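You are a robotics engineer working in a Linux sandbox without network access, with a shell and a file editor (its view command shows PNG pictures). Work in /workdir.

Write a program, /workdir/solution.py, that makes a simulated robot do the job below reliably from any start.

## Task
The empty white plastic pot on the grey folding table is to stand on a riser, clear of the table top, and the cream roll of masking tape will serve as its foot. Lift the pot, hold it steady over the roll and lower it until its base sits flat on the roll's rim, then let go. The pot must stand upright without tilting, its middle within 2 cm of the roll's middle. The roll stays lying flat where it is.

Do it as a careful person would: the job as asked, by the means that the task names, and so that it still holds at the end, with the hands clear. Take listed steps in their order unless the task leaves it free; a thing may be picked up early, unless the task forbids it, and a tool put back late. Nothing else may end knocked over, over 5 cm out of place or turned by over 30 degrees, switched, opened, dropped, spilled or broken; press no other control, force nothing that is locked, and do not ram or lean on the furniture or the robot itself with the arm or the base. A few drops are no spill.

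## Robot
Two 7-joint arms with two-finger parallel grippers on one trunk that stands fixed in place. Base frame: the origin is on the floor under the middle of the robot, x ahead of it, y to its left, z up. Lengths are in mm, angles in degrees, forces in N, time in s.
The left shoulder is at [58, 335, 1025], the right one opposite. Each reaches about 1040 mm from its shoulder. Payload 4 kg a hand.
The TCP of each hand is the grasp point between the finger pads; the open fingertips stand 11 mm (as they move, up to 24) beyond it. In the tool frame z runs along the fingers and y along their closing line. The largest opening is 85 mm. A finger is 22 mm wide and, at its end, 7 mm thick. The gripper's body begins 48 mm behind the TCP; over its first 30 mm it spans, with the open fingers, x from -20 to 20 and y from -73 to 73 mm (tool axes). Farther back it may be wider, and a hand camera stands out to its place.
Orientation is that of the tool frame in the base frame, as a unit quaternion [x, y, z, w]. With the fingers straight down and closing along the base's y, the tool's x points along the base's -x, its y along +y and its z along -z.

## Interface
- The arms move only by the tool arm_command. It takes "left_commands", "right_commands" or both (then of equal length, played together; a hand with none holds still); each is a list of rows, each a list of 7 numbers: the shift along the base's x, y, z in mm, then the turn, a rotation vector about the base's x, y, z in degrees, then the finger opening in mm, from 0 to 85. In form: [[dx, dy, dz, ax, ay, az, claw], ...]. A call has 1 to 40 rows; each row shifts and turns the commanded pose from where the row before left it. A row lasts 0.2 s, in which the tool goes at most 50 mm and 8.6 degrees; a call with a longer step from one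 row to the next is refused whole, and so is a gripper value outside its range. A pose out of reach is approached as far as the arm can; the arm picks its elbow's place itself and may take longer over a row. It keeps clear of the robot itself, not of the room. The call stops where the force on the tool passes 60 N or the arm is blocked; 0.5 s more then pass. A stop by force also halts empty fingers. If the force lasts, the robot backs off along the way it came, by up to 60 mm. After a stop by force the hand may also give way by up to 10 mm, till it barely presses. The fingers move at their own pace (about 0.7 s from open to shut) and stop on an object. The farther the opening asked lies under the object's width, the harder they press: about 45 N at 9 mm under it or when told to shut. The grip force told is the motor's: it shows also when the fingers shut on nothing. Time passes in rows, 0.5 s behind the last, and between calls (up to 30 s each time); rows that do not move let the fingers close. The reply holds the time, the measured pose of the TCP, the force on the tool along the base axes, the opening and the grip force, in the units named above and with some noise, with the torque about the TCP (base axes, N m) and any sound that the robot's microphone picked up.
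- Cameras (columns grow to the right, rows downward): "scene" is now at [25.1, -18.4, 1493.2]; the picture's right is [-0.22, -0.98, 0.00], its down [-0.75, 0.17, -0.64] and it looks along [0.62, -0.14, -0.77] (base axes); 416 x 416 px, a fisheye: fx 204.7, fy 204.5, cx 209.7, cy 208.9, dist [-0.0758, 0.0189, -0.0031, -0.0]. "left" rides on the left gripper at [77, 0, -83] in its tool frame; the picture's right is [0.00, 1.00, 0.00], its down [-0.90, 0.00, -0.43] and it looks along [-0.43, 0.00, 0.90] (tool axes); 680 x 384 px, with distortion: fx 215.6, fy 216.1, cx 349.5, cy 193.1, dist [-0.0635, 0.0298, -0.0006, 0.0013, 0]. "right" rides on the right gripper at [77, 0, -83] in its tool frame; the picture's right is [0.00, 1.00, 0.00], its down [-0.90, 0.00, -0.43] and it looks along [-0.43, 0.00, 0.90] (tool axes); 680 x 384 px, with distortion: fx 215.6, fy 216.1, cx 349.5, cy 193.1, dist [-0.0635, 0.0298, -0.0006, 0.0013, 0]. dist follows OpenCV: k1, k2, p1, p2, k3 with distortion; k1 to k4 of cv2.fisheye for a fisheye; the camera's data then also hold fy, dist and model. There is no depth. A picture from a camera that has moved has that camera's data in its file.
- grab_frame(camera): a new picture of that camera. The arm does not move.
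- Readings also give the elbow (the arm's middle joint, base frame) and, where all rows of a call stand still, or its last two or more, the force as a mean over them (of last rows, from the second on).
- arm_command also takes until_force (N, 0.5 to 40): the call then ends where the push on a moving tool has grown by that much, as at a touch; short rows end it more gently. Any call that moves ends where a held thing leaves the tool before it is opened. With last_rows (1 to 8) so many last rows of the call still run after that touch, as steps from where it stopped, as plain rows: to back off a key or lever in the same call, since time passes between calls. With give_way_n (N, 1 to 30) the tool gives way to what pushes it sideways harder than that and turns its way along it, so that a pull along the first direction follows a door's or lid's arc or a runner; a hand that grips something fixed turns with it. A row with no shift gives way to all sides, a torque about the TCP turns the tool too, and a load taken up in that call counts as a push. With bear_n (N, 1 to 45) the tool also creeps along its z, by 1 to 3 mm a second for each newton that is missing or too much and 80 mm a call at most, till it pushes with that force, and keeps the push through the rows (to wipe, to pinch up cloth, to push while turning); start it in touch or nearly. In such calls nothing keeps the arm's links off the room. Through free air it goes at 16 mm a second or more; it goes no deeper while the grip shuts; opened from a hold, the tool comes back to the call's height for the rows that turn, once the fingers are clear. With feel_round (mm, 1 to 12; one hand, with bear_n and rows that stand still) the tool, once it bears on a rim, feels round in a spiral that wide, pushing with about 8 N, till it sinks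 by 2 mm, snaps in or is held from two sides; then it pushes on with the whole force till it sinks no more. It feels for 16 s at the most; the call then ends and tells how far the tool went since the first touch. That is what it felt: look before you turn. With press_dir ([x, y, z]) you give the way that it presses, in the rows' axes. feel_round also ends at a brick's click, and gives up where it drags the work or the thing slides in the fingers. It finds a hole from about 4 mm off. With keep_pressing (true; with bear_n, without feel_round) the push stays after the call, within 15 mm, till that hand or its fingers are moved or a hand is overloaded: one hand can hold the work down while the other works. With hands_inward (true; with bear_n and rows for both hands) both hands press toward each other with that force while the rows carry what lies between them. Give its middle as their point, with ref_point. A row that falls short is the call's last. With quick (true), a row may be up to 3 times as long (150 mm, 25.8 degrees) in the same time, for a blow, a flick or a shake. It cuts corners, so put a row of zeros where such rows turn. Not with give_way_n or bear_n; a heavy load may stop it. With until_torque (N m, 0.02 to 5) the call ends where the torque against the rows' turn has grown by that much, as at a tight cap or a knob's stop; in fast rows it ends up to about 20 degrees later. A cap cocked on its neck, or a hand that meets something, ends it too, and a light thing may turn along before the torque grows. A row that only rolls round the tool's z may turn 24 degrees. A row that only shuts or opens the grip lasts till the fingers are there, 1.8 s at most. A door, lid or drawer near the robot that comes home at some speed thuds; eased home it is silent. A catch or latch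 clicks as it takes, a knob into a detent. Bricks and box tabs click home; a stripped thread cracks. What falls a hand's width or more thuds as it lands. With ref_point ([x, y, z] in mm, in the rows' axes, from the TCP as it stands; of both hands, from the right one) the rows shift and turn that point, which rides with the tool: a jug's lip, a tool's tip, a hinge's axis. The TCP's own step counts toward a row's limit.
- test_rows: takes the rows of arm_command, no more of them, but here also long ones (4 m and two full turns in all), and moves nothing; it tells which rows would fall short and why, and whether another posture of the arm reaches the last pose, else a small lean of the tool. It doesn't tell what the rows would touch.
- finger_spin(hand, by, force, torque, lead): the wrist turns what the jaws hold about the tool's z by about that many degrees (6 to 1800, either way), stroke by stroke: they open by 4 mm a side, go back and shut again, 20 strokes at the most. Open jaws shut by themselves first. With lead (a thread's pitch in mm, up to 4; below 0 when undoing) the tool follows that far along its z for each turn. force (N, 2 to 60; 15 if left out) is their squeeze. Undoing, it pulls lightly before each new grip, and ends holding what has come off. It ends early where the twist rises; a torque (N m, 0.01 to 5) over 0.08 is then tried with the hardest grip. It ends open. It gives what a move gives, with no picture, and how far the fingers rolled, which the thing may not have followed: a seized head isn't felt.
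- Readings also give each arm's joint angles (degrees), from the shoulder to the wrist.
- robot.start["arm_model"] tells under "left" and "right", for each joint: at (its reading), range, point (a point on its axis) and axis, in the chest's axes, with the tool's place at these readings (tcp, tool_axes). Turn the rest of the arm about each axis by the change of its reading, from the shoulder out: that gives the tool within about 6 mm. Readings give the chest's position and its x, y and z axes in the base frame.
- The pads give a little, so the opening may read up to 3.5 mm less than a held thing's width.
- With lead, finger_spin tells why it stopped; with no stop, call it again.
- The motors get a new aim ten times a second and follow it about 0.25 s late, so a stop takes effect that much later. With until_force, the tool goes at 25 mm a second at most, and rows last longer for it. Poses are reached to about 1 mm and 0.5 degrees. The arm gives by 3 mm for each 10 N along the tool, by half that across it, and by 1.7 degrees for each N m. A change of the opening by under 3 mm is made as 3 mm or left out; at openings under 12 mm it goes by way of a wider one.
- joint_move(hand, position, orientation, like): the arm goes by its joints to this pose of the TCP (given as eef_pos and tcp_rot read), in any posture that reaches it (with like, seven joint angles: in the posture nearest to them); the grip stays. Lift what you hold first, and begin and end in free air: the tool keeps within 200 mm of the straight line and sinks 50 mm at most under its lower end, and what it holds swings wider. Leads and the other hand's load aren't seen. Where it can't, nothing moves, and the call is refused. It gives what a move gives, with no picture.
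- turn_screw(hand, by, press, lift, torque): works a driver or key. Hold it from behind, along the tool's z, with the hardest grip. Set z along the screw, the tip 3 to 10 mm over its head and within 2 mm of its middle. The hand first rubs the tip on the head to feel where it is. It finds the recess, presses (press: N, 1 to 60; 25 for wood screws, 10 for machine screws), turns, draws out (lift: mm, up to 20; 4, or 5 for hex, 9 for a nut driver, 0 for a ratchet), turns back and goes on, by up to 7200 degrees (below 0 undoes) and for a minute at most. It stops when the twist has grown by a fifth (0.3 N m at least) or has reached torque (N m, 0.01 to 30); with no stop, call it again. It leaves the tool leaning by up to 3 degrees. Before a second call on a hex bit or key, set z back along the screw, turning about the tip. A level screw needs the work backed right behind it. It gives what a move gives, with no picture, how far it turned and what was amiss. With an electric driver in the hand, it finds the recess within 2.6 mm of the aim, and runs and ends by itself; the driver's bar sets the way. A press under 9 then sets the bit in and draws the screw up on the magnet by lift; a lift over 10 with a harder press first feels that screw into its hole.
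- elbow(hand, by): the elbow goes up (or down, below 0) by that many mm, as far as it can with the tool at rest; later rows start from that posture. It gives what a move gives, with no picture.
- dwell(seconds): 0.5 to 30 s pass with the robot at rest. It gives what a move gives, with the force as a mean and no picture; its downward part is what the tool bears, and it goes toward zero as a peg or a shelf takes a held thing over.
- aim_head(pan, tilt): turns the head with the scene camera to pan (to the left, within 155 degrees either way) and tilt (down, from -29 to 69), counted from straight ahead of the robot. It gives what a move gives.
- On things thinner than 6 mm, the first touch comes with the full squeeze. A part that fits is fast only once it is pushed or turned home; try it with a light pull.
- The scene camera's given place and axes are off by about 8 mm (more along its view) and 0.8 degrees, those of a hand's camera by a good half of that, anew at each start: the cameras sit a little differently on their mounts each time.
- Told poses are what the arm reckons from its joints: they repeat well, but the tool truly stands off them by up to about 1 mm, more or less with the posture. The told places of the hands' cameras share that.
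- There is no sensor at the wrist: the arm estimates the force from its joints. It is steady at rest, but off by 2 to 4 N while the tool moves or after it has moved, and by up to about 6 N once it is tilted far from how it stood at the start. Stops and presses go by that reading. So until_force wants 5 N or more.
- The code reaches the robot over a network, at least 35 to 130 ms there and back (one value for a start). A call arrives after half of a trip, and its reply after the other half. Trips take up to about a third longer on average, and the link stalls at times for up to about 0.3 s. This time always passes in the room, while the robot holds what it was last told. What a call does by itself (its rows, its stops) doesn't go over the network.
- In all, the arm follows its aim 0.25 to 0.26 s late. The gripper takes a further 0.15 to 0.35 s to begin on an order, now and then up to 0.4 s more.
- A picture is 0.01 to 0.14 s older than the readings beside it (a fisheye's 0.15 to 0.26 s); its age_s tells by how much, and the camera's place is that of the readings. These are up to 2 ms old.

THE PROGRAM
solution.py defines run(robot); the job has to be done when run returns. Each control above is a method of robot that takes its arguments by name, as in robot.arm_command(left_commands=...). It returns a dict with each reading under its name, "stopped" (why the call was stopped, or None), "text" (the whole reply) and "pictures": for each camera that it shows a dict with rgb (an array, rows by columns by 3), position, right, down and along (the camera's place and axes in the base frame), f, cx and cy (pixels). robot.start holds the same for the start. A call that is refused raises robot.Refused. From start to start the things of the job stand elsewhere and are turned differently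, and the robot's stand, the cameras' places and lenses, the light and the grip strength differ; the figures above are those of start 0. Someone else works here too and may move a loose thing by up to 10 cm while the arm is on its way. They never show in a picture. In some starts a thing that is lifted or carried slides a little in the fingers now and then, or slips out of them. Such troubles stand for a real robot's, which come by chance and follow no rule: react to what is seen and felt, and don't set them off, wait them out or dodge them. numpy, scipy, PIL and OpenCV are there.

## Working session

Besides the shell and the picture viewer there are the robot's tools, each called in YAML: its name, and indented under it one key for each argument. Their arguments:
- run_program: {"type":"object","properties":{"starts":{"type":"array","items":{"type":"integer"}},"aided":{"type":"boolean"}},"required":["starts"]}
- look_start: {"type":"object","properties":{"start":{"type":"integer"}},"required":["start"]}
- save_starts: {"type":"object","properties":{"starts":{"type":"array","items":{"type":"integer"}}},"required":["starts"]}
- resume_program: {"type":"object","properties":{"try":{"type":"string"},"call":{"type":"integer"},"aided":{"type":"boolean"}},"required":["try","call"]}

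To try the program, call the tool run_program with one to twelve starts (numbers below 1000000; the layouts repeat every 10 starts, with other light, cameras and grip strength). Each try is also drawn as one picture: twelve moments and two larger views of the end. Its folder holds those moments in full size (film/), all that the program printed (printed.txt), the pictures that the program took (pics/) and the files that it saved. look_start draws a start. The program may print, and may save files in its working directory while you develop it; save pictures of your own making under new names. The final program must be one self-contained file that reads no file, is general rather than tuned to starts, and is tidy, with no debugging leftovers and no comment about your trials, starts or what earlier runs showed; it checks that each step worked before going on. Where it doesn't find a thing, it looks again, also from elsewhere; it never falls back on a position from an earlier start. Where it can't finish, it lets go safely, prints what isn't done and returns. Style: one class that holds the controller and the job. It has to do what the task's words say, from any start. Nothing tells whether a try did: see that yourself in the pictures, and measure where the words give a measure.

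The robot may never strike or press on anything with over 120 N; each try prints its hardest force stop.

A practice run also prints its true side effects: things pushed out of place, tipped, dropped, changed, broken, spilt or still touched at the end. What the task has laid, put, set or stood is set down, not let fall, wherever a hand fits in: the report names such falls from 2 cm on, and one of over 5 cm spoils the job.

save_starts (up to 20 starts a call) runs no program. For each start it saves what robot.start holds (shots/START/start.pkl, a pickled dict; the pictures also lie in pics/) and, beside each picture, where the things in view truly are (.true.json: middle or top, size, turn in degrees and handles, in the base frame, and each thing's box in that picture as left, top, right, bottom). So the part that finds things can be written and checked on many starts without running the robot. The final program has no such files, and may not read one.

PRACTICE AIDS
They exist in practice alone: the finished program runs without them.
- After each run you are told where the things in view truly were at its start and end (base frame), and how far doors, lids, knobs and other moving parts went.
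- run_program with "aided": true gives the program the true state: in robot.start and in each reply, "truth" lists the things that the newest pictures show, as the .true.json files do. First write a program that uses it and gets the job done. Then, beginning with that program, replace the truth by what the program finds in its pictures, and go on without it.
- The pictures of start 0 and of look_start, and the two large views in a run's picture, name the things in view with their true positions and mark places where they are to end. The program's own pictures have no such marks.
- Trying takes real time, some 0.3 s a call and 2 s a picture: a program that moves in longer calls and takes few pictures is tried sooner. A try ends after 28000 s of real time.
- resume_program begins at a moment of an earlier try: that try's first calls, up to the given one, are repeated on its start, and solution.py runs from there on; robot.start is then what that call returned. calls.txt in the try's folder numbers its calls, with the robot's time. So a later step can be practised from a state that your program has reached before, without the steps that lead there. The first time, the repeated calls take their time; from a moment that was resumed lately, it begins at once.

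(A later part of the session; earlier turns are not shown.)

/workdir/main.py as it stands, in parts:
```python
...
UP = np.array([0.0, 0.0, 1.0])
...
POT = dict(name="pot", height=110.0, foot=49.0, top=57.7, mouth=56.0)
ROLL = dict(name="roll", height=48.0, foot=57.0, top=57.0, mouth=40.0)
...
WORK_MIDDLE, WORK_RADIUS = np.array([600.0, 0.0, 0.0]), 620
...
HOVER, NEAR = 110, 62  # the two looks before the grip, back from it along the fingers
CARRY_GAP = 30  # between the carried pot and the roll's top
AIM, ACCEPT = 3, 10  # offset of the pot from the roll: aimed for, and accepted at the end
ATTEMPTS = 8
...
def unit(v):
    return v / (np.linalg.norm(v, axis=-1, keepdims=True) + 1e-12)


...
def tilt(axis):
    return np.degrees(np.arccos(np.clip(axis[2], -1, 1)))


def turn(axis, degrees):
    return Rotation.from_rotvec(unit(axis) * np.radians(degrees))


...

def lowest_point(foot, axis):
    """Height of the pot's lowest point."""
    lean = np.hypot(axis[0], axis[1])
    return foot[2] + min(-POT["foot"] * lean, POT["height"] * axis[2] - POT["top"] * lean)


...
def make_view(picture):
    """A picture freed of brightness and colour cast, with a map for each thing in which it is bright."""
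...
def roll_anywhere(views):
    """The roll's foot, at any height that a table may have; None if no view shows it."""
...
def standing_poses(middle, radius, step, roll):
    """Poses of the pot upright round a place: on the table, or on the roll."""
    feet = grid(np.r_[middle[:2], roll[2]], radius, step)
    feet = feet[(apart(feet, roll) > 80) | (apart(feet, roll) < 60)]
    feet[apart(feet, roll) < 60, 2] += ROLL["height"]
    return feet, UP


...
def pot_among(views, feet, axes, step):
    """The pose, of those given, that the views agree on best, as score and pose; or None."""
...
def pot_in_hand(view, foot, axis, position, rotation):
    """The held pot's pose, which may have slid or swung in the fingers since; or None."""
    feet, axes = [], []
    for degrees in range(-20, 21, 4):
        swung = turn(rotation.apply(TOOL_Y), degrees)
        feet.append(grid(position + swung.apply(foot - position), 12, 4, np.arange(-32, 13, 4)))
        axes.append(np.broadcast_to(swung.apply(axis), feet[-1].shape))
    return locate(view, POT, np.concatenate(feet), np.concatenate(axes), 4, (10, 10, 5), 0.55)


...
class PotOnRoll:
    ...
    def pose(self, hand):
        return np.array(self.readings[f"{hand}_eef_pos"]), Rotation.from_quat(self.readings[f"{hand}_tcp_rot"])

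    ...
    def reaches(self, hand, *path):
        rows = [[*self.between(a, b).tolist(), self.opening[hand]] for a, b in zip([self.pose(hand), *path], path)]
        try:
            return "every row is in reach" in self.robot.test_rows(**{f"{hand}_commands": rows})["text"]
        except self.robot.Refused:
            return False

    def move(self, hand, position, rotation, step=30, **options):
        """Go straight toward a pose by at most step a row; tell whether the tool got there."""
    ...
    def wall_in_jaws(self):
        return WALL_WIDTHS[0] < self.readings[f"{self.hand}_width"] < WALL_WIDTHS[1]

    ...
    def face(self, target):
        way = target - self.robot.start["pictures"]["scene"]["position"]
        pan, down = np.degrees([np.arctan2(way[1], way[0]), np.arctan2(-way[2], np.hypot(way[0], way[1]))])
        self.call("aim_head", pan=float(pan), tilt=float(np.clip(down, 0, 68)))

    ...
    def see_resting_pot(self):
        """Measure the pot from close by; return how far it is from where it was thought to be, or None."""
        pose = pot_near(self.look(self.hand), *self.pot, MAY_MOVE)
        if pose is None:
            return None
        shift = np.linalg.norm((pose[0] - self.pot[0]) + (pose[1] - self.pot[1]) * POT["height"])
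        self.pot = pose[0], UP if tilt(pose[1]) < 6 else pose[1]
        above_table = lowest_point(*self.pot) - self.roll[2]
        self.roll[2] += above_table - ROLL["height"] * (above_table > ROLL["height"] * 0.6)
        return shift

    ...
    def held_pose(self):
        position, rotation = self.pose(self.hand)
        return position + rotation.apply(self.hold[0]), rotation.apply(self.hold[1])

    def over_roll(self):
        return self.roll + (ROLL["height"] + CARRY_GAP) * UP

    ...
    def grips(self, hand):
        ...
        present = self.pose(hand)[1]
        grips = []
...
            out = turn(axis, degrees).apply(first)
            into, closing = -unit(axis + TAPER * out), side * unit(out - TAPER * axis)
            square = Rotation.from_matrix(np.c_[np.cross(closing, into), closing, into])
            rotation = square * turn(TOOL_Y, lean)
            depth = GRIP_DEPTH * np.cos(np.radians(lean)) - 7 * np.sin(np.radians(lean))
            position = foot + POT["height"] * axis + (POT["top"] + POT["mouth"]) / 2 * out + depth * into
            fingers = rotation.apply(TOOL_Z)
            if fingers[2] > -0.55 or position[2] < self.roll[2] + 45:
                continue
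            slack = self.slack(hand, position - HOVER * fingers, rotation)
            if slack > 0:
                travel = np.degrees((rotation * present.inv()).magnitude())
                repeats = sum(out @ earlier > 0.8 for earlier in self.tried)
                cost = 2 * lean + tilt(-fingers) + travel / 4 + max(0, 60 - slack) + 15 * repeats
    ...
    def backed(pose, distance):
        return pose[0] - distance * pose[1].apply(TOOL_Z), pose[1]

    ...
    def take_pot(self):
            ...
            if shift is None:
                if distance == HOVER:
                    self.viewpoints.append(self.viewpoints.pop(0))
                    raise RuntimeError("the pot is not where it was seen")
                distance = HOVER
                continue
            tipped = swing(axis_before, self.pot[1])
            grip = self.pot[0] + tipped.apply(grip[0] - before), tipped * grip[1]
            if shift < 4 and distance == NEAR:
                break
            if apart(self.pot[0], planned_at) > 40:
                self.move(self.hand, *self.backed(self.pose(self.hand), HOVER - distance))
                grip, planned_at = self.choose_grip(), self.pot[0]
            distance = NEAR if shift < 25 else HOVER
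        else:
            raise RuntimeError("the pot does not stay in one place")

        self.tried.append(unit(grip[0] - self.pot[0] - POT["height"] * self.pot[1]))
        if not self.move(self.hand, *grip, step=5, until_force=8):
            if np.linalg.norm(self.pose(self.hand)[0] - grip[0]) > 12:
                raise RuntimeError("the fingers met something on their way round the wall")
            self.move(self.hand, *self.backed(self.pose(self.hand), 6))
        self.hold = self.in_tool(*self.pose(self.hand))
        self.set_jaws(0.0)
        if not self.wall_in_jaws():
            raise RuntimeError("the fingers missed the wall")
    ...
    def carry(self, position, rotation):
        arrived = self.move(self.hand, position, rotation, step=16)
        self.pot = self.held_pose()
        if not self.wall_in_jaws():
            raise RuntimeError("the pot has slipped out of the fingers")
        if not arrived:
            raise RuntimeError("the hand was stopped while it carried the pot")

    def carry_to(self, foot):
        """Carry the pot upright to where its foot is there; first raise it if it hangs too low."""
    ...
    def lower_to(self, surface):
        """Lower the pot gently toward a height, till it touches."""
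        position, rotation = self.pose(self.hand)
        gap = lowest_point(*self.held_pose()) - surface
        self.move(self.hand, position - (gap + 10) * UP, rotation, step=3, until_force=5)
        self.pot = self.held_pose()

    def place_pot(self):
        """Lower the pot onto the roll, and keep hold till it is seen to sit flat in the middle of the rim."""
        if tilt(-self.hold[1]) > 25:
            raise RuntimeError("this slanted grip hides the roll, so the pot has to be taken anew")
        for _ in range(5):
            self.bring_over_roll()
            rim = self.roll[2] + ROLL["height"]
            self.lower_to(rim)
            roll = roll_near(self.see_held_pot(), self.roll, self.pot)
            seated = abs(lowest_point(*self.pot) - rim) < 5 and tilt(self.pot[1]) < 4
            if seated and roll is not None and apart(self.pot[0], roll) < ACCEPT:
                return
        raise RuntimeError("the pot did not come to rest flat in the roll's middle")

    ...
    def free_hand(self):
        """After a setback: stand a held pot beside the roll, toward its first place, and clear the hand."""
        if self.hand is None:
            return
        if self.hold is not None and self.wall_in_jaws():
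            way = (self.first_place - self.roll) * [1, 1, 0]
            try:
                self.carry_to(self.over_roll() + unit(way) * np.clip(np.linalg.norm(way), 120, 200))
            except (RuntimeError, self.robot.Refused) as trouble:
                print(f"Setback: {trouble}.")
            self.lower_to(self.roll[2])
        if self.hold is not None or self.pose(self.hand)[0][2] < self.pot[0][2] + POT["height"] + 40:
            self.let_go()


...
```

```bash
cd /workdir && python3 - <<'EOF'
s=open('main.py').read()
def rep(a,b):
    global s
    assert s.count(a)==1,(s.count(a),a)
    s=s.replace(a,b)
rep('''            way = (self.first_place - self.roll) * [1, 1, 0]
            try:
                self.carry_to(self.over_roll() + unit(way) * np.clip(np.linalg.norm(way), 120, 200))
''','''            try:
                self.carry_to(self.over_roll() + BESIDE * unit((self.first_place - self.roll) * [1, 1, 0]))
''')
rep('''AIM, ACCEPT =''','''BESIDE = 150  # how far from the roll the pot is stood, to be taken anew
AIM, ACCEPT =''')
rep('''        shift = np.linalg.norm((pose[0] - self.pot[0]) + (pose[1] - self.pot[1]) * POT["height"])
        self.pot = pose[0], UP if tilt(pose[1]) < 6 else pose[1]
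''','''        shift = np.linalg.norm(mouth(*pose) - mouth(*self.pot))
        axis = UP if tilt(pose[1]) < 6 else pose[1]
        self.pot = mouth(*pose) - POT["height"] * axis, axis
''')
rep('''def lowest_point(foot, axis):''','''def mouth(foot, axis):
    """Middle of the pot's rim."""
    return foot + POT["height"] * axis


def lowest_point(foot, axis):''')
rep('''position = foot + POT["height"] * axis + (POT["top"]''','''position = mouth(foot, axis) + (POT["top"]''')
rep('''unit(grip[0] - self.pot[0] - POT["height"] * self.pot[1])''','''unit(grip[0] - mouth(*self.pot))''')
rep('if shift < 4 and distance == NEAR','if shift < 5 and distance == NEAR')
rep('np.arange(-32, 13, 4)','np.arange(-44, 13, 4)')
rep('seated = abs(lowest_point(*self.pot) - rim) < 5 and','seated = lowest_point(*self.pot) < rim + 5 and')
open('main.py','w').write(s)
EOF
awk 'length>120{print FILENAME": "FNR": "length}' main.py; sed -n '1,45p;352,760p' main.py
```

```text
"""Stand the white pot on the roll of masking tape.

Both things are found by matching their outlines to the edges in the pictures.
The pot is wider than the jaws, so one hand pinches its wall at the rim. That
hand's camera measures the held pot and the roll under it in the same picture,
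so the error of the camera's mount drops out of their alignment.

Lengths are in mm, angles in degrees unless said otherwise. The pose of a thing
is the middle of its underside (its foot) and the unit vector along its axis.
"""
import itertools

import cv2
import numpy as np
from scipy.spatial.transform import Rotation

UP = np.array([0.0, 0.0, 1.0])
TOOL_X, TOOL_Y, TOOL_Z = np.eye(3)
FINGERS_DOWN = Rotation.from_quat([0, 1, 0, 0])
HAND_CAMERA = np.array([77.0, 0.0, -83.0])
CLEAR_SIGHT = np.array([-0.2, 0.0, 0.98])  # a hand camera's ray well clear of the fingers
OTHER = {"left": "right", "right": "left"}

# Hollow bodies of revolution: height, outer radii at foot and top, radius of the mouth.
POT = dict(name="pot", height=110.0, foot=49.0, top=57.7, mouth=56.0)
ROLL = dict(name="roll", height=48.0, foot=57.0, top=57.0, mouth=40.0)
TAPER = (POT["top"] - POT["foot"]) / POT["height"]

WORK_MIDDLE, WORK_RADIUS = np.array([600.0, 0.0, 0.0]), 620
TABLE_HEIGHTS = np.arange(560, 940, 15)
MAY_MOVE = 150  # how far round its last place a thing is looked for first
# The cameras as they stand, then: hands ahead of and outward from the shoulders, and all aimed aside.
VIEWPOINTS = (None, (330, 90, 0), (440, -90, 0), (440, 0, 250), (440, 0, -250))

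OPENING = 44  # of the jaws astride the pot's wall
WALL_WIDTHS = (1.0, 15.0)  # what the jaws read with the wall between them
GRIP_DEPTH = 22  # of the TCP under the rim
HOVER, NEAR = 110, 62  # the two looks before the grip, back from it along the fingers
CARRY_GAP = 30  # between the carried pot and the roll's top
BESIDE = 150  # how far from the roll the pot is stood, to be taken anew
AIM, ACCEPT = 3, 10  # offset of the pot from the roll: aimed for, and accepted at the end
ATTEMPTS = 8


# ------------------------------------------------------------------ geometry

# ----------------------------------------------------------------------- job

class PotOnRoll:
    """Controller and job. A step that fails raises RuntimeError, and the job starts over from a new look."""

    def __init__(self, robot):
        self.robot = robot
        self.readings = dict(robot.start)
        self.opening = {hand: 85.0 for hand in OTHER}
        self.hand = None  # the one that handles the pot
        self.roll = None  # its foot, which also gives the table's height
        self.pot = None  # foot and axis, where last seen
        self.hold = None  # foot and axis in the tool frame, while the pot is held
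        self.first_place = None  # where the pot was first seen
        self.tried = []  # the sides at which the pot has been taken
        self.viewpoints = list(VIEWPOINTS)

    def run(self):
        for _ in range(ATTEMPTS):
            try:
                self.survey()
                self.take_pot()
                self.place_pot()
                self.let_go()
                self.check_result()
                return
            except (RuntimeError, self.robot.Refused) as trouble:
                print(f"Setback: {trouble}.")
                self.free_hand()
        print("Not done: the pot could not be stood on the roll, or not be seen to stand there.")

    # ---- arms

    def call(self, control, **arguments):
        reply = getattr(self.robot, control)(**arguments)
        self.readings.update(reply)
        return reply

    def pose(self, hand):
        return np.array(self.readings[f"{hand}_eef_pos"]), Rotation.from_quat(self.readings[f"{hand}_tcp_rot"])

    def shoulder(self, hand):
        point = self.robot.start["arm_model"][hand]["point"][1]
        return np.array(self.readings["chest position"]) + point @ np.array(self.readings["chest axes"])

    def slack(self, hand, position, rotation):
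        """How much farther the arm could stretch at this pose of its tool."""
        model = self.robot.start["arm_model"][hand]
        shoulder, elbow, wrist = np.array(model["point"])[[1, 3, 5]]
        reach = np.linalg.norm(elbow - shoulder) + np.linalg.norm(wrist - elbow)
        wrist_there = position - np.linalg.norm(model["tcp"] - wrist) * rotation.apply(TOOL_Z)
        return reach - np.linalg.norm(wrist_there - self.shoulder(hand))

    def unwound(self, hand):
        """The tool's pose with the wrist's last joint turned to the middle of its range."""
        model = self.robot.start["arm_model"][hand]
        axis = np.array(model["tool_axes"]) @ model["axis"][-1]
        position, rotation = self.pose(hand)
        return position, rotation * turn(axis, np.mean(model["range"][-1]) - self.readings[f"{hand}_joint angles"][-1])

    @staticmethod
    def between(start, end):
        """Shift and turn from one tool pose to another."""
        return np.r_[end[0] - start[0], (end[1] * start[1].inv()).as_rotvec(degrees=True)]

    def reaches(self, hand, *path):
        rows = [[*self.between(a, b).tolist(), self.opening[hand]] for a, b in zip([self.pose(hand), *path], path)]
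        try:
            return "every row is in reach" in self.robot.test_rows(**{f"{hand}_commands": rows})["text"]
        except self.robot.Refused:
            return False

    def move(self, hand, position, rotation, step=30, **options):
        """Go straight toward a pose by at most step a row; tell whether the tool got there."""
        change = self.between(self.pose(hand), (position, rotation))
        count = np.ceil(max(np.linalg.norm(change[:3]) / step, np.linalg.norm(change[3:]) / min(step / 4, 8), 1))
        rows = [[*(change / count).tolist(), self.opening[hand]]] * int(count)
        for i in range(0, len(rows), 40):
            if self.call("arm_command", **{f"{hand}_commands": rows[i:i + 40]}, **options)["stopped"]:
                break
        miss = self.between(self.pose(hand), (position, rotation))
        return np.linalg.norm(miss[:3]) < 5 and np.linalg.norm(miss[3:]) < 3

    def set_jaws(self, opening):
        self.opening[self.hand] = opening
        self.call("arm_command", **{f"{self.hand}_commands": [[0, 0, 0, 0, 0, 0, opening]]})

    def wall_in_jaws(self):
        return WALL_WIDTHS[0] < self.readings[f"{self.hand}_width"] < WALL_WIDTHS[1]

    # ---- looking

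    def look(self, camera):
        return make_view(self.robot.grab_frame(camera=camera)["pictures"][camera])

    def face(self, target):
        way = target - self.robot.start["pictures"]["scene"]["position"]
        pan, down = np.degrees([np.arctan2(way[1], way[0]), np.arctan2(-way[2], np.hypot(way[0], way[1]))])
        self.call("aim_head", pan=float(pan), tilt=float(np.clip(down, 0, 68)))

    def watch(self, hand, target, ahead=330, outward=90):
        """Take a hand to a post before its own shoulder, out of the other's way, its camera on the target."""
        shoulder = self.shoulder(hand)
        eye = shoulder + [ahead, outward * np.sign(shoulder[1]), 70]
        rotation = swing(FINGERS_DOWN.apply(CLEAR_SIGHT), target - eye) * FINGERS_DOWN
        self.opening[hand] = 85.0
        self.move(hand, eye - rotation.apply(HAND_CAMERA), rotation)

    def survey(self):
        """Find roll and pot with all cameras, from one set of viewpoints after another."""
        for viewpoint in self.viewpoints:
            if viewpoint:
                ahead, outward, aside = viewpoint
                target = WORK_MIDDLE + TABLE_HEIGHTS.mean() * UP if self.roll is None else self.roll
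                target = target + [0, aside, 0]
                self.face(target)
                for hand in OTHER:
                    self.watch(hand, target, ahead, outward)
            views = [self.look(camera) for camera in ("scene", *OTHER)]
            if self.roll is None:
                self.roll = roll_anywhere(views)
            if self.roll is not None and self.spot_pot(views):
                self.face(self.roll)
                return
        raise RuntimeError(f"the {'roll' if self.roll is None else 'pot'} is not in sight")

    def spot_pot(self, views):
        """Look for the pot: standing anywhere, and once it has been handled also fallen nearby."""
        if not self.tried:
            feet, axes = standing_poses(WORK_MIDDLE, WORK_RADIUS, 8, self.roll)
            found = [pot_among(views, feet[feet[:, 2] == self.roll[2]], axes, 8)]
        else:
            found = [pot_among(views, *standing_poses(self.pot[0], 2 * MAY_MOVE, 8, self.roll), 8),
                     pot_among(views, *fallen_poses(self.pot[0], 2 * MAY_MOVE, 12, self.roll), 12)]
        found = [f for f in found if f]
        if found:
            self.pot = max(found, key=lambda f: f[0])[1]
            if not self.tried:
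                self.first_place = self.pot[0]
        return bool(found)

    def see_resting_pot(self):
        """Measure the pot from close by; return how far it is from where it was thought to be, or None."""
        pose = pot_near(self.look(self.hand), *self.pot, MAY_MOVE)
        if pose is None:
            return None
        shift = np.linalg.norm(mouth(*pose) - mouth(*self.pot))
        axis = UP if tilt(pose[1]) < 6 else pose[1]
        self.pot = mouth(*pose) - POT["height"] * axis, axis
        above_table = lowest_point(*self.pot) - self.roll[2]
        self.roll[2] += above_table - ROLL["height"] * (above_table > ROLL["height"] * 0.6)
        return shift

    def see_held_pot(self):
        """Measure how the pot sits in the fingers; return the view."""
        if not self.wall_in_jaws():
            raise RuntimeError("the pot is not in the fingers")
        view = self.look(self.hand)
        position, rotation = self.pose(self.hand)
        pose = pot_in_hand(view, *self.held_pose(), position, rotation)
        if pose is None:
            raise RuntimeError("the held pot cannot be made out")
        self.pot = pose
        self.hold = self.in_tool(position, rotation)
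        return view

    # ---- planning

    def in_tool(self, position, rotation):
        """The pot's pose in the frame of a tool at this pose."""
        return rotation.inv().apply(self.pot[0] - position), rotation.inv().apply(self.pot[1])

    def held_pose(self):
        position, rotation = self.pose(self.hand)
        return position + rotation.apply(self.hold[0]), rotation.apply(self.hold[1])

    def over_roll(self):
        return self.roll + (ROLL["height"] + CARRY_GAP) * UP

    def lifted(self, position, rotation):
        """The tool straight above a grip, high enough to carry the pot upright."""
        foot, axis = self.pot
        height = self.over_roll()[2] + (position - foot) @ axis + 15 * np.hypot(axis[0], axis[1])
        return np.r_[position[:2], max(height, position[2] + CARRY_GAP)], rotation

    def placings(self, hand, hold, rotation, foot):
        """Tool poses that hold the pot upright with its foot there, each with its cost, easiest first."""
        upright = swing(rotation.apply(hold[1]), UP) * rotation
        poses = []
        for degrees in range(-160, 161, 20):
            turned = turn(UP, degrees) * upright
            pose = foot - turned.apply(hold[0]), turned
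            slack = self.slack(hand, *pose)
            poses.append((abs(degrees) / 2 + max(0, 40 - slack) + 1000 * (slack < 0), pose))
        return sorted(poses, key=lambda p: p[0])

    def grips(self, hand):
        """Pinches of the pot's wall at the rim, each with its cost, easiest first.

        The jaws close square to the tapered wall, so the pot hangs as it stood.
        The fingers lean within the wall only for reach, or to enter a fallen pot.
        """
        foot, axis = self.pot
        first = swing(UP, axis).apply(TOOL_X)
        present = self.pose(hand)[1]
        grips = []
        for degrees, side, lean in itertools.product(range(0, 360, 10), (1, -1), (0, 15, 30, 40, 50, 60)):
            out = turn(axis, degrees).apply(first)
            into, closing = -unit(axis + TAPER * out), side * unit(out - TAPER * axis)
            square = Rotation.from_matrix(np.c_[np.cross(closing, into), closing, into])
            rotation = square * turn(TOOL_Y, lean)
            depth = GRIP_DEPTH * np.cos(np.radians(lean)) - 7 * np.sin(np.radians(lean))
            position = mouth(foot, axis) + (POT["top"] + POT["mouth"]) / 2 * out + depth * into
            fingers = rotation.apply(TOOL_Z)
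            if fingers[2] > -0.55 or position[2] < self.roll[2] + 45:
                continue
            slack = self.slack(hand, position - HOVER * fingers, rotation)
            if slack > 0:
                travel = np.degrees((rotation * present.inv()).magnitude())
                repeats = sum(out @ earlier > 0.8 for earlier in self.tried)
                cost = 2 * lean + tilt(-fingers) + travel / 4 + max(0, 60 - slack) + 15 * repeats
                grips.append((cost, (position, rotation)))
        grips = sorted(grips, key=lambda g: g[0])[:40]
        costs = [cost + self.placings(hand, self.in_tool(*grip), grip[1], self.over_roll())[0][0]
                 for cost, grip in grips]
        return sorted(zip(costs, (grip for _, grip in grips)), key=lambda g: g[0])

    def choose_grip(self):
        """Pick the hand and the grip with which the whole job is in reach; send the other hand aside."""
        options = {hand: self.grips(hand) for hand in OTHER}
        hands = sorted((hand for hand in OTHER if options[hand]),
                       key=lambda hand: options[hand][0][0] - 60 * (hand == self.hand))
        for hand in hands:
            if hand != self.hand:
                self.watch(OTHER[hand], self.roll)
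                self.hand = hand
            for _, grip in options[hand]:
                lifted = self.lifted(*grip)
                righted = lifted[0], swing(self.pot[1], UP) * grip[1]
                placed = self.placings(hand, self.in_tool(*grip), grip[1], self.over_roll())[0][1]
                path = self.backed(grip, HOVER), grip, lifted, righted, placed
                if self.reaches(hand, *path):
                    return grip
                if self.reaches(hand, self.unwound(hand), *path) and self.move(hand, *self.unwound(hand)):
                    return grip
        raise RuntimeError("no hand can take the pot to the roll")

    @staticmethod
    def backed(pose, distance):
        return pose[0] - distance * pose[1].apply(TOOL_Z), pose[1]

    # ---- steps

    def take_pot(self):
        """Come down on the pot's wall, following the pot if it is moved; pinch it and lift."""
        grip, planned_at = self.choose_grip(), self.pot[0]
        distance = HOVER
        for _ in range(12):
            self.opening[self.hand] = OPENING
            if not self.move(self.hand, *self.backed(grip, distance)):
                raise RuntimeError("the hand did not get to the pot")
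            before, axis_before = self.pot
            shift = self.see_resting_pot()
            if shift is None:
                if distance == HOVER:
                    self.viewpoints.append(self.viewpoints.pop(0))
                    raise RuntimeError("the pot is not where it was seen")
                distance = HOVER
                continue
            tipped = swing(axis_before, self.pot[1])
            grip = self.pot[0] + tipped.apply(grip[0] - before), tipped * grip[1]
            if shift < 5 and distance == NEAR:
                break
            if apart(self.pot[0], planned_at) > 40:
                self.move(self.hand, *self.backed(self.pose(self.hand), HOVER - distance))
                grip, planned_at = self.choose_grip(), self.pot[0]
            distance = NEAR if shift < 25 else HOVER
        else:
            raise RuntimeError("the pot does not stay in one place")

        self.tried.append(unit(grip[0] - mouth(*self.pot)))
        if not self.move(self.hand, *grip, step=5, until_force=8):
            if np.linalg.norm(self.pose(self.hand)[0] - grip[0]) > 12:
                raise RuntimeError("the fingers met something on their way round the wall")
            self.move(self.hand, *self.backed(self.pose(self.hand), 6))
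        self.hold = self.in_tool(*self.pose(self.hand))
        self.set_jaws(0.0)
        if not self.wall_in_jaws():
            raise RuntimeError("the fingers missed the wall")
        self.carry(*self.lifted(*self.pose(self.hand)))

    def carry(self, position, rotation):
        arrived = self.move(self.hand, position, rotation, step=16)
        self.pot = self.held_pose()
        if not self.wall_in_jaws():
            raise RuntimeError("the pot has slipped out of the fingers")
        if not arrived:
            raise RuntimeError("the hand was stopped while it carried the pot")

    def carry_to(self, foot):
        """Carry the pot upright to where its foot is there; first raise it if it hangs too low."""
        position, rotation = self.pose(self.hand)
        axis = self.held_pose()[1]
        if tilt(axis) > 10:
            self.carry(position, swing(axis, UP) * rotation)
        position, rotation = self.pose(self.hand)
        too_low = foot[2] - lowest_point(*self.held_pose())
        if too_low > 12:
            self.carry(position + too_low * UP, rotation)
        for _, pose in self.placings(self.hand, self.hold, rotation, foot)[:8]:
            if self.reaches(self.hand, pose):
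                return self.carry(*pose)
        raise RuntimeError("this grip does not reach the place")

    def bring_over_roll(self):
        """Hold the pot upright over the roll, and correct it till one picture shows both in line."""
        for _ in range(8):
            view = self.see_held_pot()
            roll = roll_near(view, self.roll, self.pot)
            goal = None
            if roll is not None:
                self.roll[:2] = roll[:2]
                if apart(self.pot[0], roll) < AIM and tilt(self.pot[1]) < 2:
                    return
            elif apart(self.pot[0], self.roll) < 40:
                goal = self.search_roll()
            self.carry_to(self.over_roll() if goal is None else goal)
        raise RuntimeError("the pot could not be lined up with the roll")

    def search_roll(self):
        """Look for the roll from elsewhere; if that shows no new place, return one that uncovers the old."""
        for camera in (OTHER[self.hand], "scene"):
            roll = roll_near(self.look(camera), self.roll, self.pot, 2 * MAY_MOVE)
            if roll is not None and apart(roll, self.roll) > 25:
                self.roll[:2] = roll[:2]
                return None
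        toward_camera = unit(self.pose(self.hand)[1].apply(TOOL_X) * [1, 1, 0])
        return self.over_roll() - 80 * toward_camera + 20 * UP

    def lower_to(self, surface):
        """Lower the pot gently toward a height, till it touches."""
        position, rotation = self.pose(self.hand)
        gap = lowest_point(*self.held_pose()) - surface
        self.move(self.hand, position - (gap + 10) * UP, rotation, step=3, until_force=5)
        self.pot = self.held_pose()

    def place_pot(self):
        """Lower the pot onto the roll, and keep hold till it is seen to sit flat in the middle of the rim."""
        if tilt(-self.hold[1]) > 25:
            raise RuntimeError("this slanted grip hides the roll, so the pot has to be taken anew")
        for _ in range(5):
            self.bring_over_roll()
            rim = self.roll[2] + ROLL["height"]
            self.lower_to(rim)
            roll = roll_near(self.see_held_pot(), self.roll, self.pot)
            seated = lowest_point(*self.pot) < rim + 5 and tilt(self.pot[1]) < 4
            if seated and roll is not None and apart(self.pot[0], roll) < ACCEPT:
                return
        raise RuntimeError("the pot did not come to rest flat in the roll's middle")

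    def let_go(self):
        """Open the jaws and draw the fingers out along the wall."""
        self.set_jaws(OPENING)
        self.hold = None
        if self.readings[f"{self.hand}_width"] < OPENING / 2:
            self.set_jaws(OPENING)
        position, rotation = self.pose(self.hand)
        self.move(self.hand, *self.backed((position, rotation), HOVER), step=15)

    def check_result(self):
        """From clear above, see that the pot stands flat on the roll and in its middle."""
        position, rotation = self.pose(self.hand)
        toward_camera = unit(rotation.apply(TOOL_X) * [1, 1, 0])
        for camera, aside in ((self.hand, 30), (self.hand, 70), (OTHER[self.hand], 70)):
            self.move(self.hand, position + aside * toward_camera + 20 * UP, rotation)
            view = self.look(camera)
            pot = pot_near(view, self.pot[0], UP, 40)
            roll = None if pot is None else roll_near(view, pot[0] - ROLL["height"] * UP, pot, 50)
            if roll is None:
                continue
            offset, lean, rise = apart(pot[0], roll), tilt(pot[1]), pot[0][2] - self.roll[2]
            if offset < ACCEPT and lean < 4 and abs(rise - ROLL["height"]) < 15:
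                self.watch(self.hand, self.roll)
                print(f"Done: the pot stands on the roll, {offset:.1f} mm off its middle.")
                return
        raise RuntimeError("the pot is not seen to stand flat in the roll's middle")

    def free_hand(self):
        """After a setback: stand a held pot beside the roll, toward its first place, and clear the hand."""
        if self.hand is None:
            return
        if self.hold is not None and self.wall_in_jaws():
            try:
                self.carry_to(self.over_roll() + BESIDE * unit((self.first_place - self.roll) * [1, 1, 0]))
            except (RuntimeError, self.robot.Refused) as trouble:
                print(f"Setback: {trouble}.")
            self.lower_to(self.roll[2])
        if self.hold is not None or self.pose(self.hand)[0][2] < self.pot[0][2] + POT["height"] + 40:
            self.let_go()


def run(robot):
    PotOnRoll(robot).run()
```

save_starts:
  starts: [300,301,302,303,304,305,306,307,308,309,310,311,312,313,314,315,316,317,318,319]

```text
shots/300: start.pkl, pics/000_scene.true.json, pics/000_right.true.json, pics/000_left.true.json
shots/301: start.pkl, pics/000_scene.true.json, pics/000_right.true.json, pics/000_left.true.json
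shots/302: start.pkl, pics/000_scene.true.json, pics/000_right.true.json, pics/000_left.true.json
shots/303: start.pkl, pics/000_scene.true.json, pics/000_right.true.json, pics/000_left.true.json
shots/304: start.pkl, pics/000_scene.true.json, pics/000_right.true.json, pics/000_left.true.json
shots/305: start.pkl, pics/000_scene.true.json, pics/000_right.true.json, pics/000_left.true.json
shots/306: start.pkl, pics/000_scene.true.json, pics/000_right.true.json, pics/000_left.true.json
shots/307: start.pkl, pics/000_scene.true.json, pics/000_right.true.json, pics/000_left.true.json
shots/308: start.pkl, pics/000_scene.true.json, pics/000_right.true.json, pics/000_left.true.json
shots/309: start.pkl, pics/000_scene.true.json, pics/000_right.true.json, pics/000_left.true.json
shots/310: start.pkl, pics/000_scene.true.json, pics/000_right.true.json, pics/000_left.true.json
shots/311: start.pkl, pics/000_scene.true.json, pics/000_right.true.json, pics/000_left.true.json
shots/312: start.pkl, pics/000_scene.true.json, pics/000_right.true.json, pics/000_left.true.json
shots/313: start.pkl, pics/000_scene.true.json, pics/000_right.true.json, pics/000_left.true.json
shots/314: start.pkl, pics/000_scene.true.json, pics/000_right.true.json, pics/000_left.true.json
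shots/315: start.pkl, pics/000_scene.true.json, pics/000_right.true.json, pics/000_left.true.json
shots/316: start.pkl, pics/000_scene.true.json, pics/000_right.true.json, pics/000_left.true.json
shots/317: start.pkl, pics/000_scene.true.json, pics/000_right.true.json, pics/000_left.true.json
shots/318: start.pkl, pics/000_scene.true.json, pics/000_right.true.json, pics/000_left.true.json
shots/319: start.pkl, pics/000_scene.true.json, pics/000_right.true.json, pics/000_left.true.json
```

```bash
cd /workdir && python3 - <<'EOF'
s=open('main.py').read()
def rep(a,b,n=1):
    global s
    assert s.count(a)==n,(s.count(a),a)
    s=s.replace(a,b)
rep('if too_low > 12:','if too_low > 6:')
rep('''    def wall_in_jaws(self):
        return WALL_WIDTHS[0] <''','''    def holding(self):
        return self.hold is not None and WALL_WIDTHS[0] <''')
rep('''        if self.hold is not None and self.wall_in_jaws():
''','''        if self.holding():
''')
rep('''                print(f"Setback: {trouble}.")
            self.lower_to(self.roll[2])
''','''                print(f"Setback: {trouble}.")
        if self.holding():
            self.lower_to(self.roll[2])
''')
s=s.replace('self.wall_in_jaws()','self.holding()')
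rep('''        if self.hold is not None or self.pose(self.hand)[0][2] < self.pot[0][2] + POT["height"] + 40:''',
    '''        if self.hold is not None or self.pose(self.hand)[0][2] < mouth(*self.pot)[2] + 40:''')
rep('''        position, rotation = self.pose(self.hand)
        self.move(self.hand, *self.backed((position, rotation), HOVER), step=15)
''','''        self.move(self.hand, *self.backed(self.pose(self.hand), HOVER), step=15)
''')
rep('''        position, rotation = self.pose(hand)
        return position, rotation * turn(axis, np.mean(model["range"][-1]) - self.readings[f"{hand}_joint angles"][-1])
''','''        degrees = np.mean(model["range"][-1]) - self.readings[f"{hand}_joint angles"][-1]
        position, rotation = self.pose(hand)
        return position, rotation * turn(axis, degrees)
''')
rep('''    def carry(self, position, rotation):
''','''    def carry(self, position, rotation):
        """Move the tool with the pot, and feel that it is still held."""
''')
rep('''        """From clear above, see that the pot stands flat on the roll and in its middle."""''',
    '''        """From clear above, see that the pot stands flat on the roll and in its middle; then withdraw."""''')
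rep('''    def reaches(self, hand, *path):
''','''    def reaches(self, hand, *path):
        """Whether the tool can go straight from pose to pose along the path."""
''')
rep('''    def face(self, target):
''','''    def face(self, target):
        """Turn the head toward a point."""
''')
rep('''    def held_pose(self):
''','''    def held_pose(self):
        """The held pot's pose in the base frame."""
''')
rep('''    def over_roll(self):
''','''    def over_roll(self):
        """Where the pot's foot is held before it is lowered."""
''')
rep('''    def backed(pose, distance):
''','''    def backed(pose, distance):
        """A tool pose drawn back along the fingers."""
''')
open('main.py','w').write(s)
EOF
cp main.py solution.py; awk 'length>120{print FILENAME": "FNR": "length}' main.py; python3 -m pyflakes main.py 2>&1 | head
cat > t11.py <<'EOF'
import pickle,json,glob,sys
from main import *
class R: pass
for s in map(int,sys.argv[1:]):
    st=pickle.load(open(f'shots/{s}/start.pkl','rb')); t={}
    for f in glob.glob(f'shots/{s}/pics/*.true.json'):
        d=json.load(open(f)); d=d if isinstance(d,list) else d.get('things',d)
        for o in d: t[o['name']]=o
    views=[make_view(st['pictures'][c]) for c in ('scene','left','right')]
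    roll=roll_anywhere(views)
    if roll is None: print(s,'NO ROLL'); continue
    feet,axes=standing_poses(WORK_MIDDLE,WORK_RADIUS,8,roll)
    r=pot_among(views,feet[feet[:,2]==roll[2]],axes,8)
    tp=np.array(t['mixing pot']['centre'])-[0,0,55]
    print(s,(roll-t['masking tape roll']['centre']+[0,0,24]).round(),r and (round(float(r[0]),2),(r[1][0]-tp).round().tolist()))
EOF
python3 t11.py $(seq 300 319)
```

```text
python3.13: No module named pyflakes
300 [ 8. -3. -5.] (1.35, [5.0, -1.0, -2.0])
301 [  4.  -2. -11.] (1.4, [3.0, 6.0, -11.0])
302 [  9.   2. -10.] (1.66, [0.0, -1.0, -7.0])
303 [ 6.  2. -6.] (1.28, [3.0, 1.0, -5.0])
304 [  7.  -0. -10.] (1.58, [3.0, -9.0, -6.0])
305 [ 3. -2. -1.] (1.29, [-7.0, 2.0, 0.0])
306 [ 4.  1. -9.] (1.56, [0.0, -9.0, -8.0])
307 [ 1. -4. -6.] (1.55, [-4.0, -5.0, -4.0])
308 [-2.  5. -5.] (1.54, [2.0, 2.0, -5.0])
309 [ 14.   2. -15.] (1.08, [4.0, 5.0, -13.0])
310 [ 2.  3. -7.] (1.81, [7.0, 15.0, -6.0])
311 [ 3. -0. -0.] (1.36, [-2.0, -4.0, 1.0])
312 [ 2. -0. -5.] (1.47, [2.0, 0.0, -2.0])
313 [ 4. -2. -8.] (1.89, [2.0, -3.0, -6.0])
314 [ 6.  9. -6.] (1.55, [8.0, 4.0, -3.0])
315 [-1. -2.  1.] (1.61, [-7.0, -3.0, 0.0])
316 [  1.  -1. -12.] (1.78, [8.0, 4.0, -11.0])
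317 [ 3.  8. -3.] (1.71, [-0.0, 14.0, -2.0])
318 [  6.   0. -14.] (1.45, [7.0, -3.0, -12.0])
319 [ 5.  2. -3.] (1.44, [7.0, 6.0, -3.0])
```

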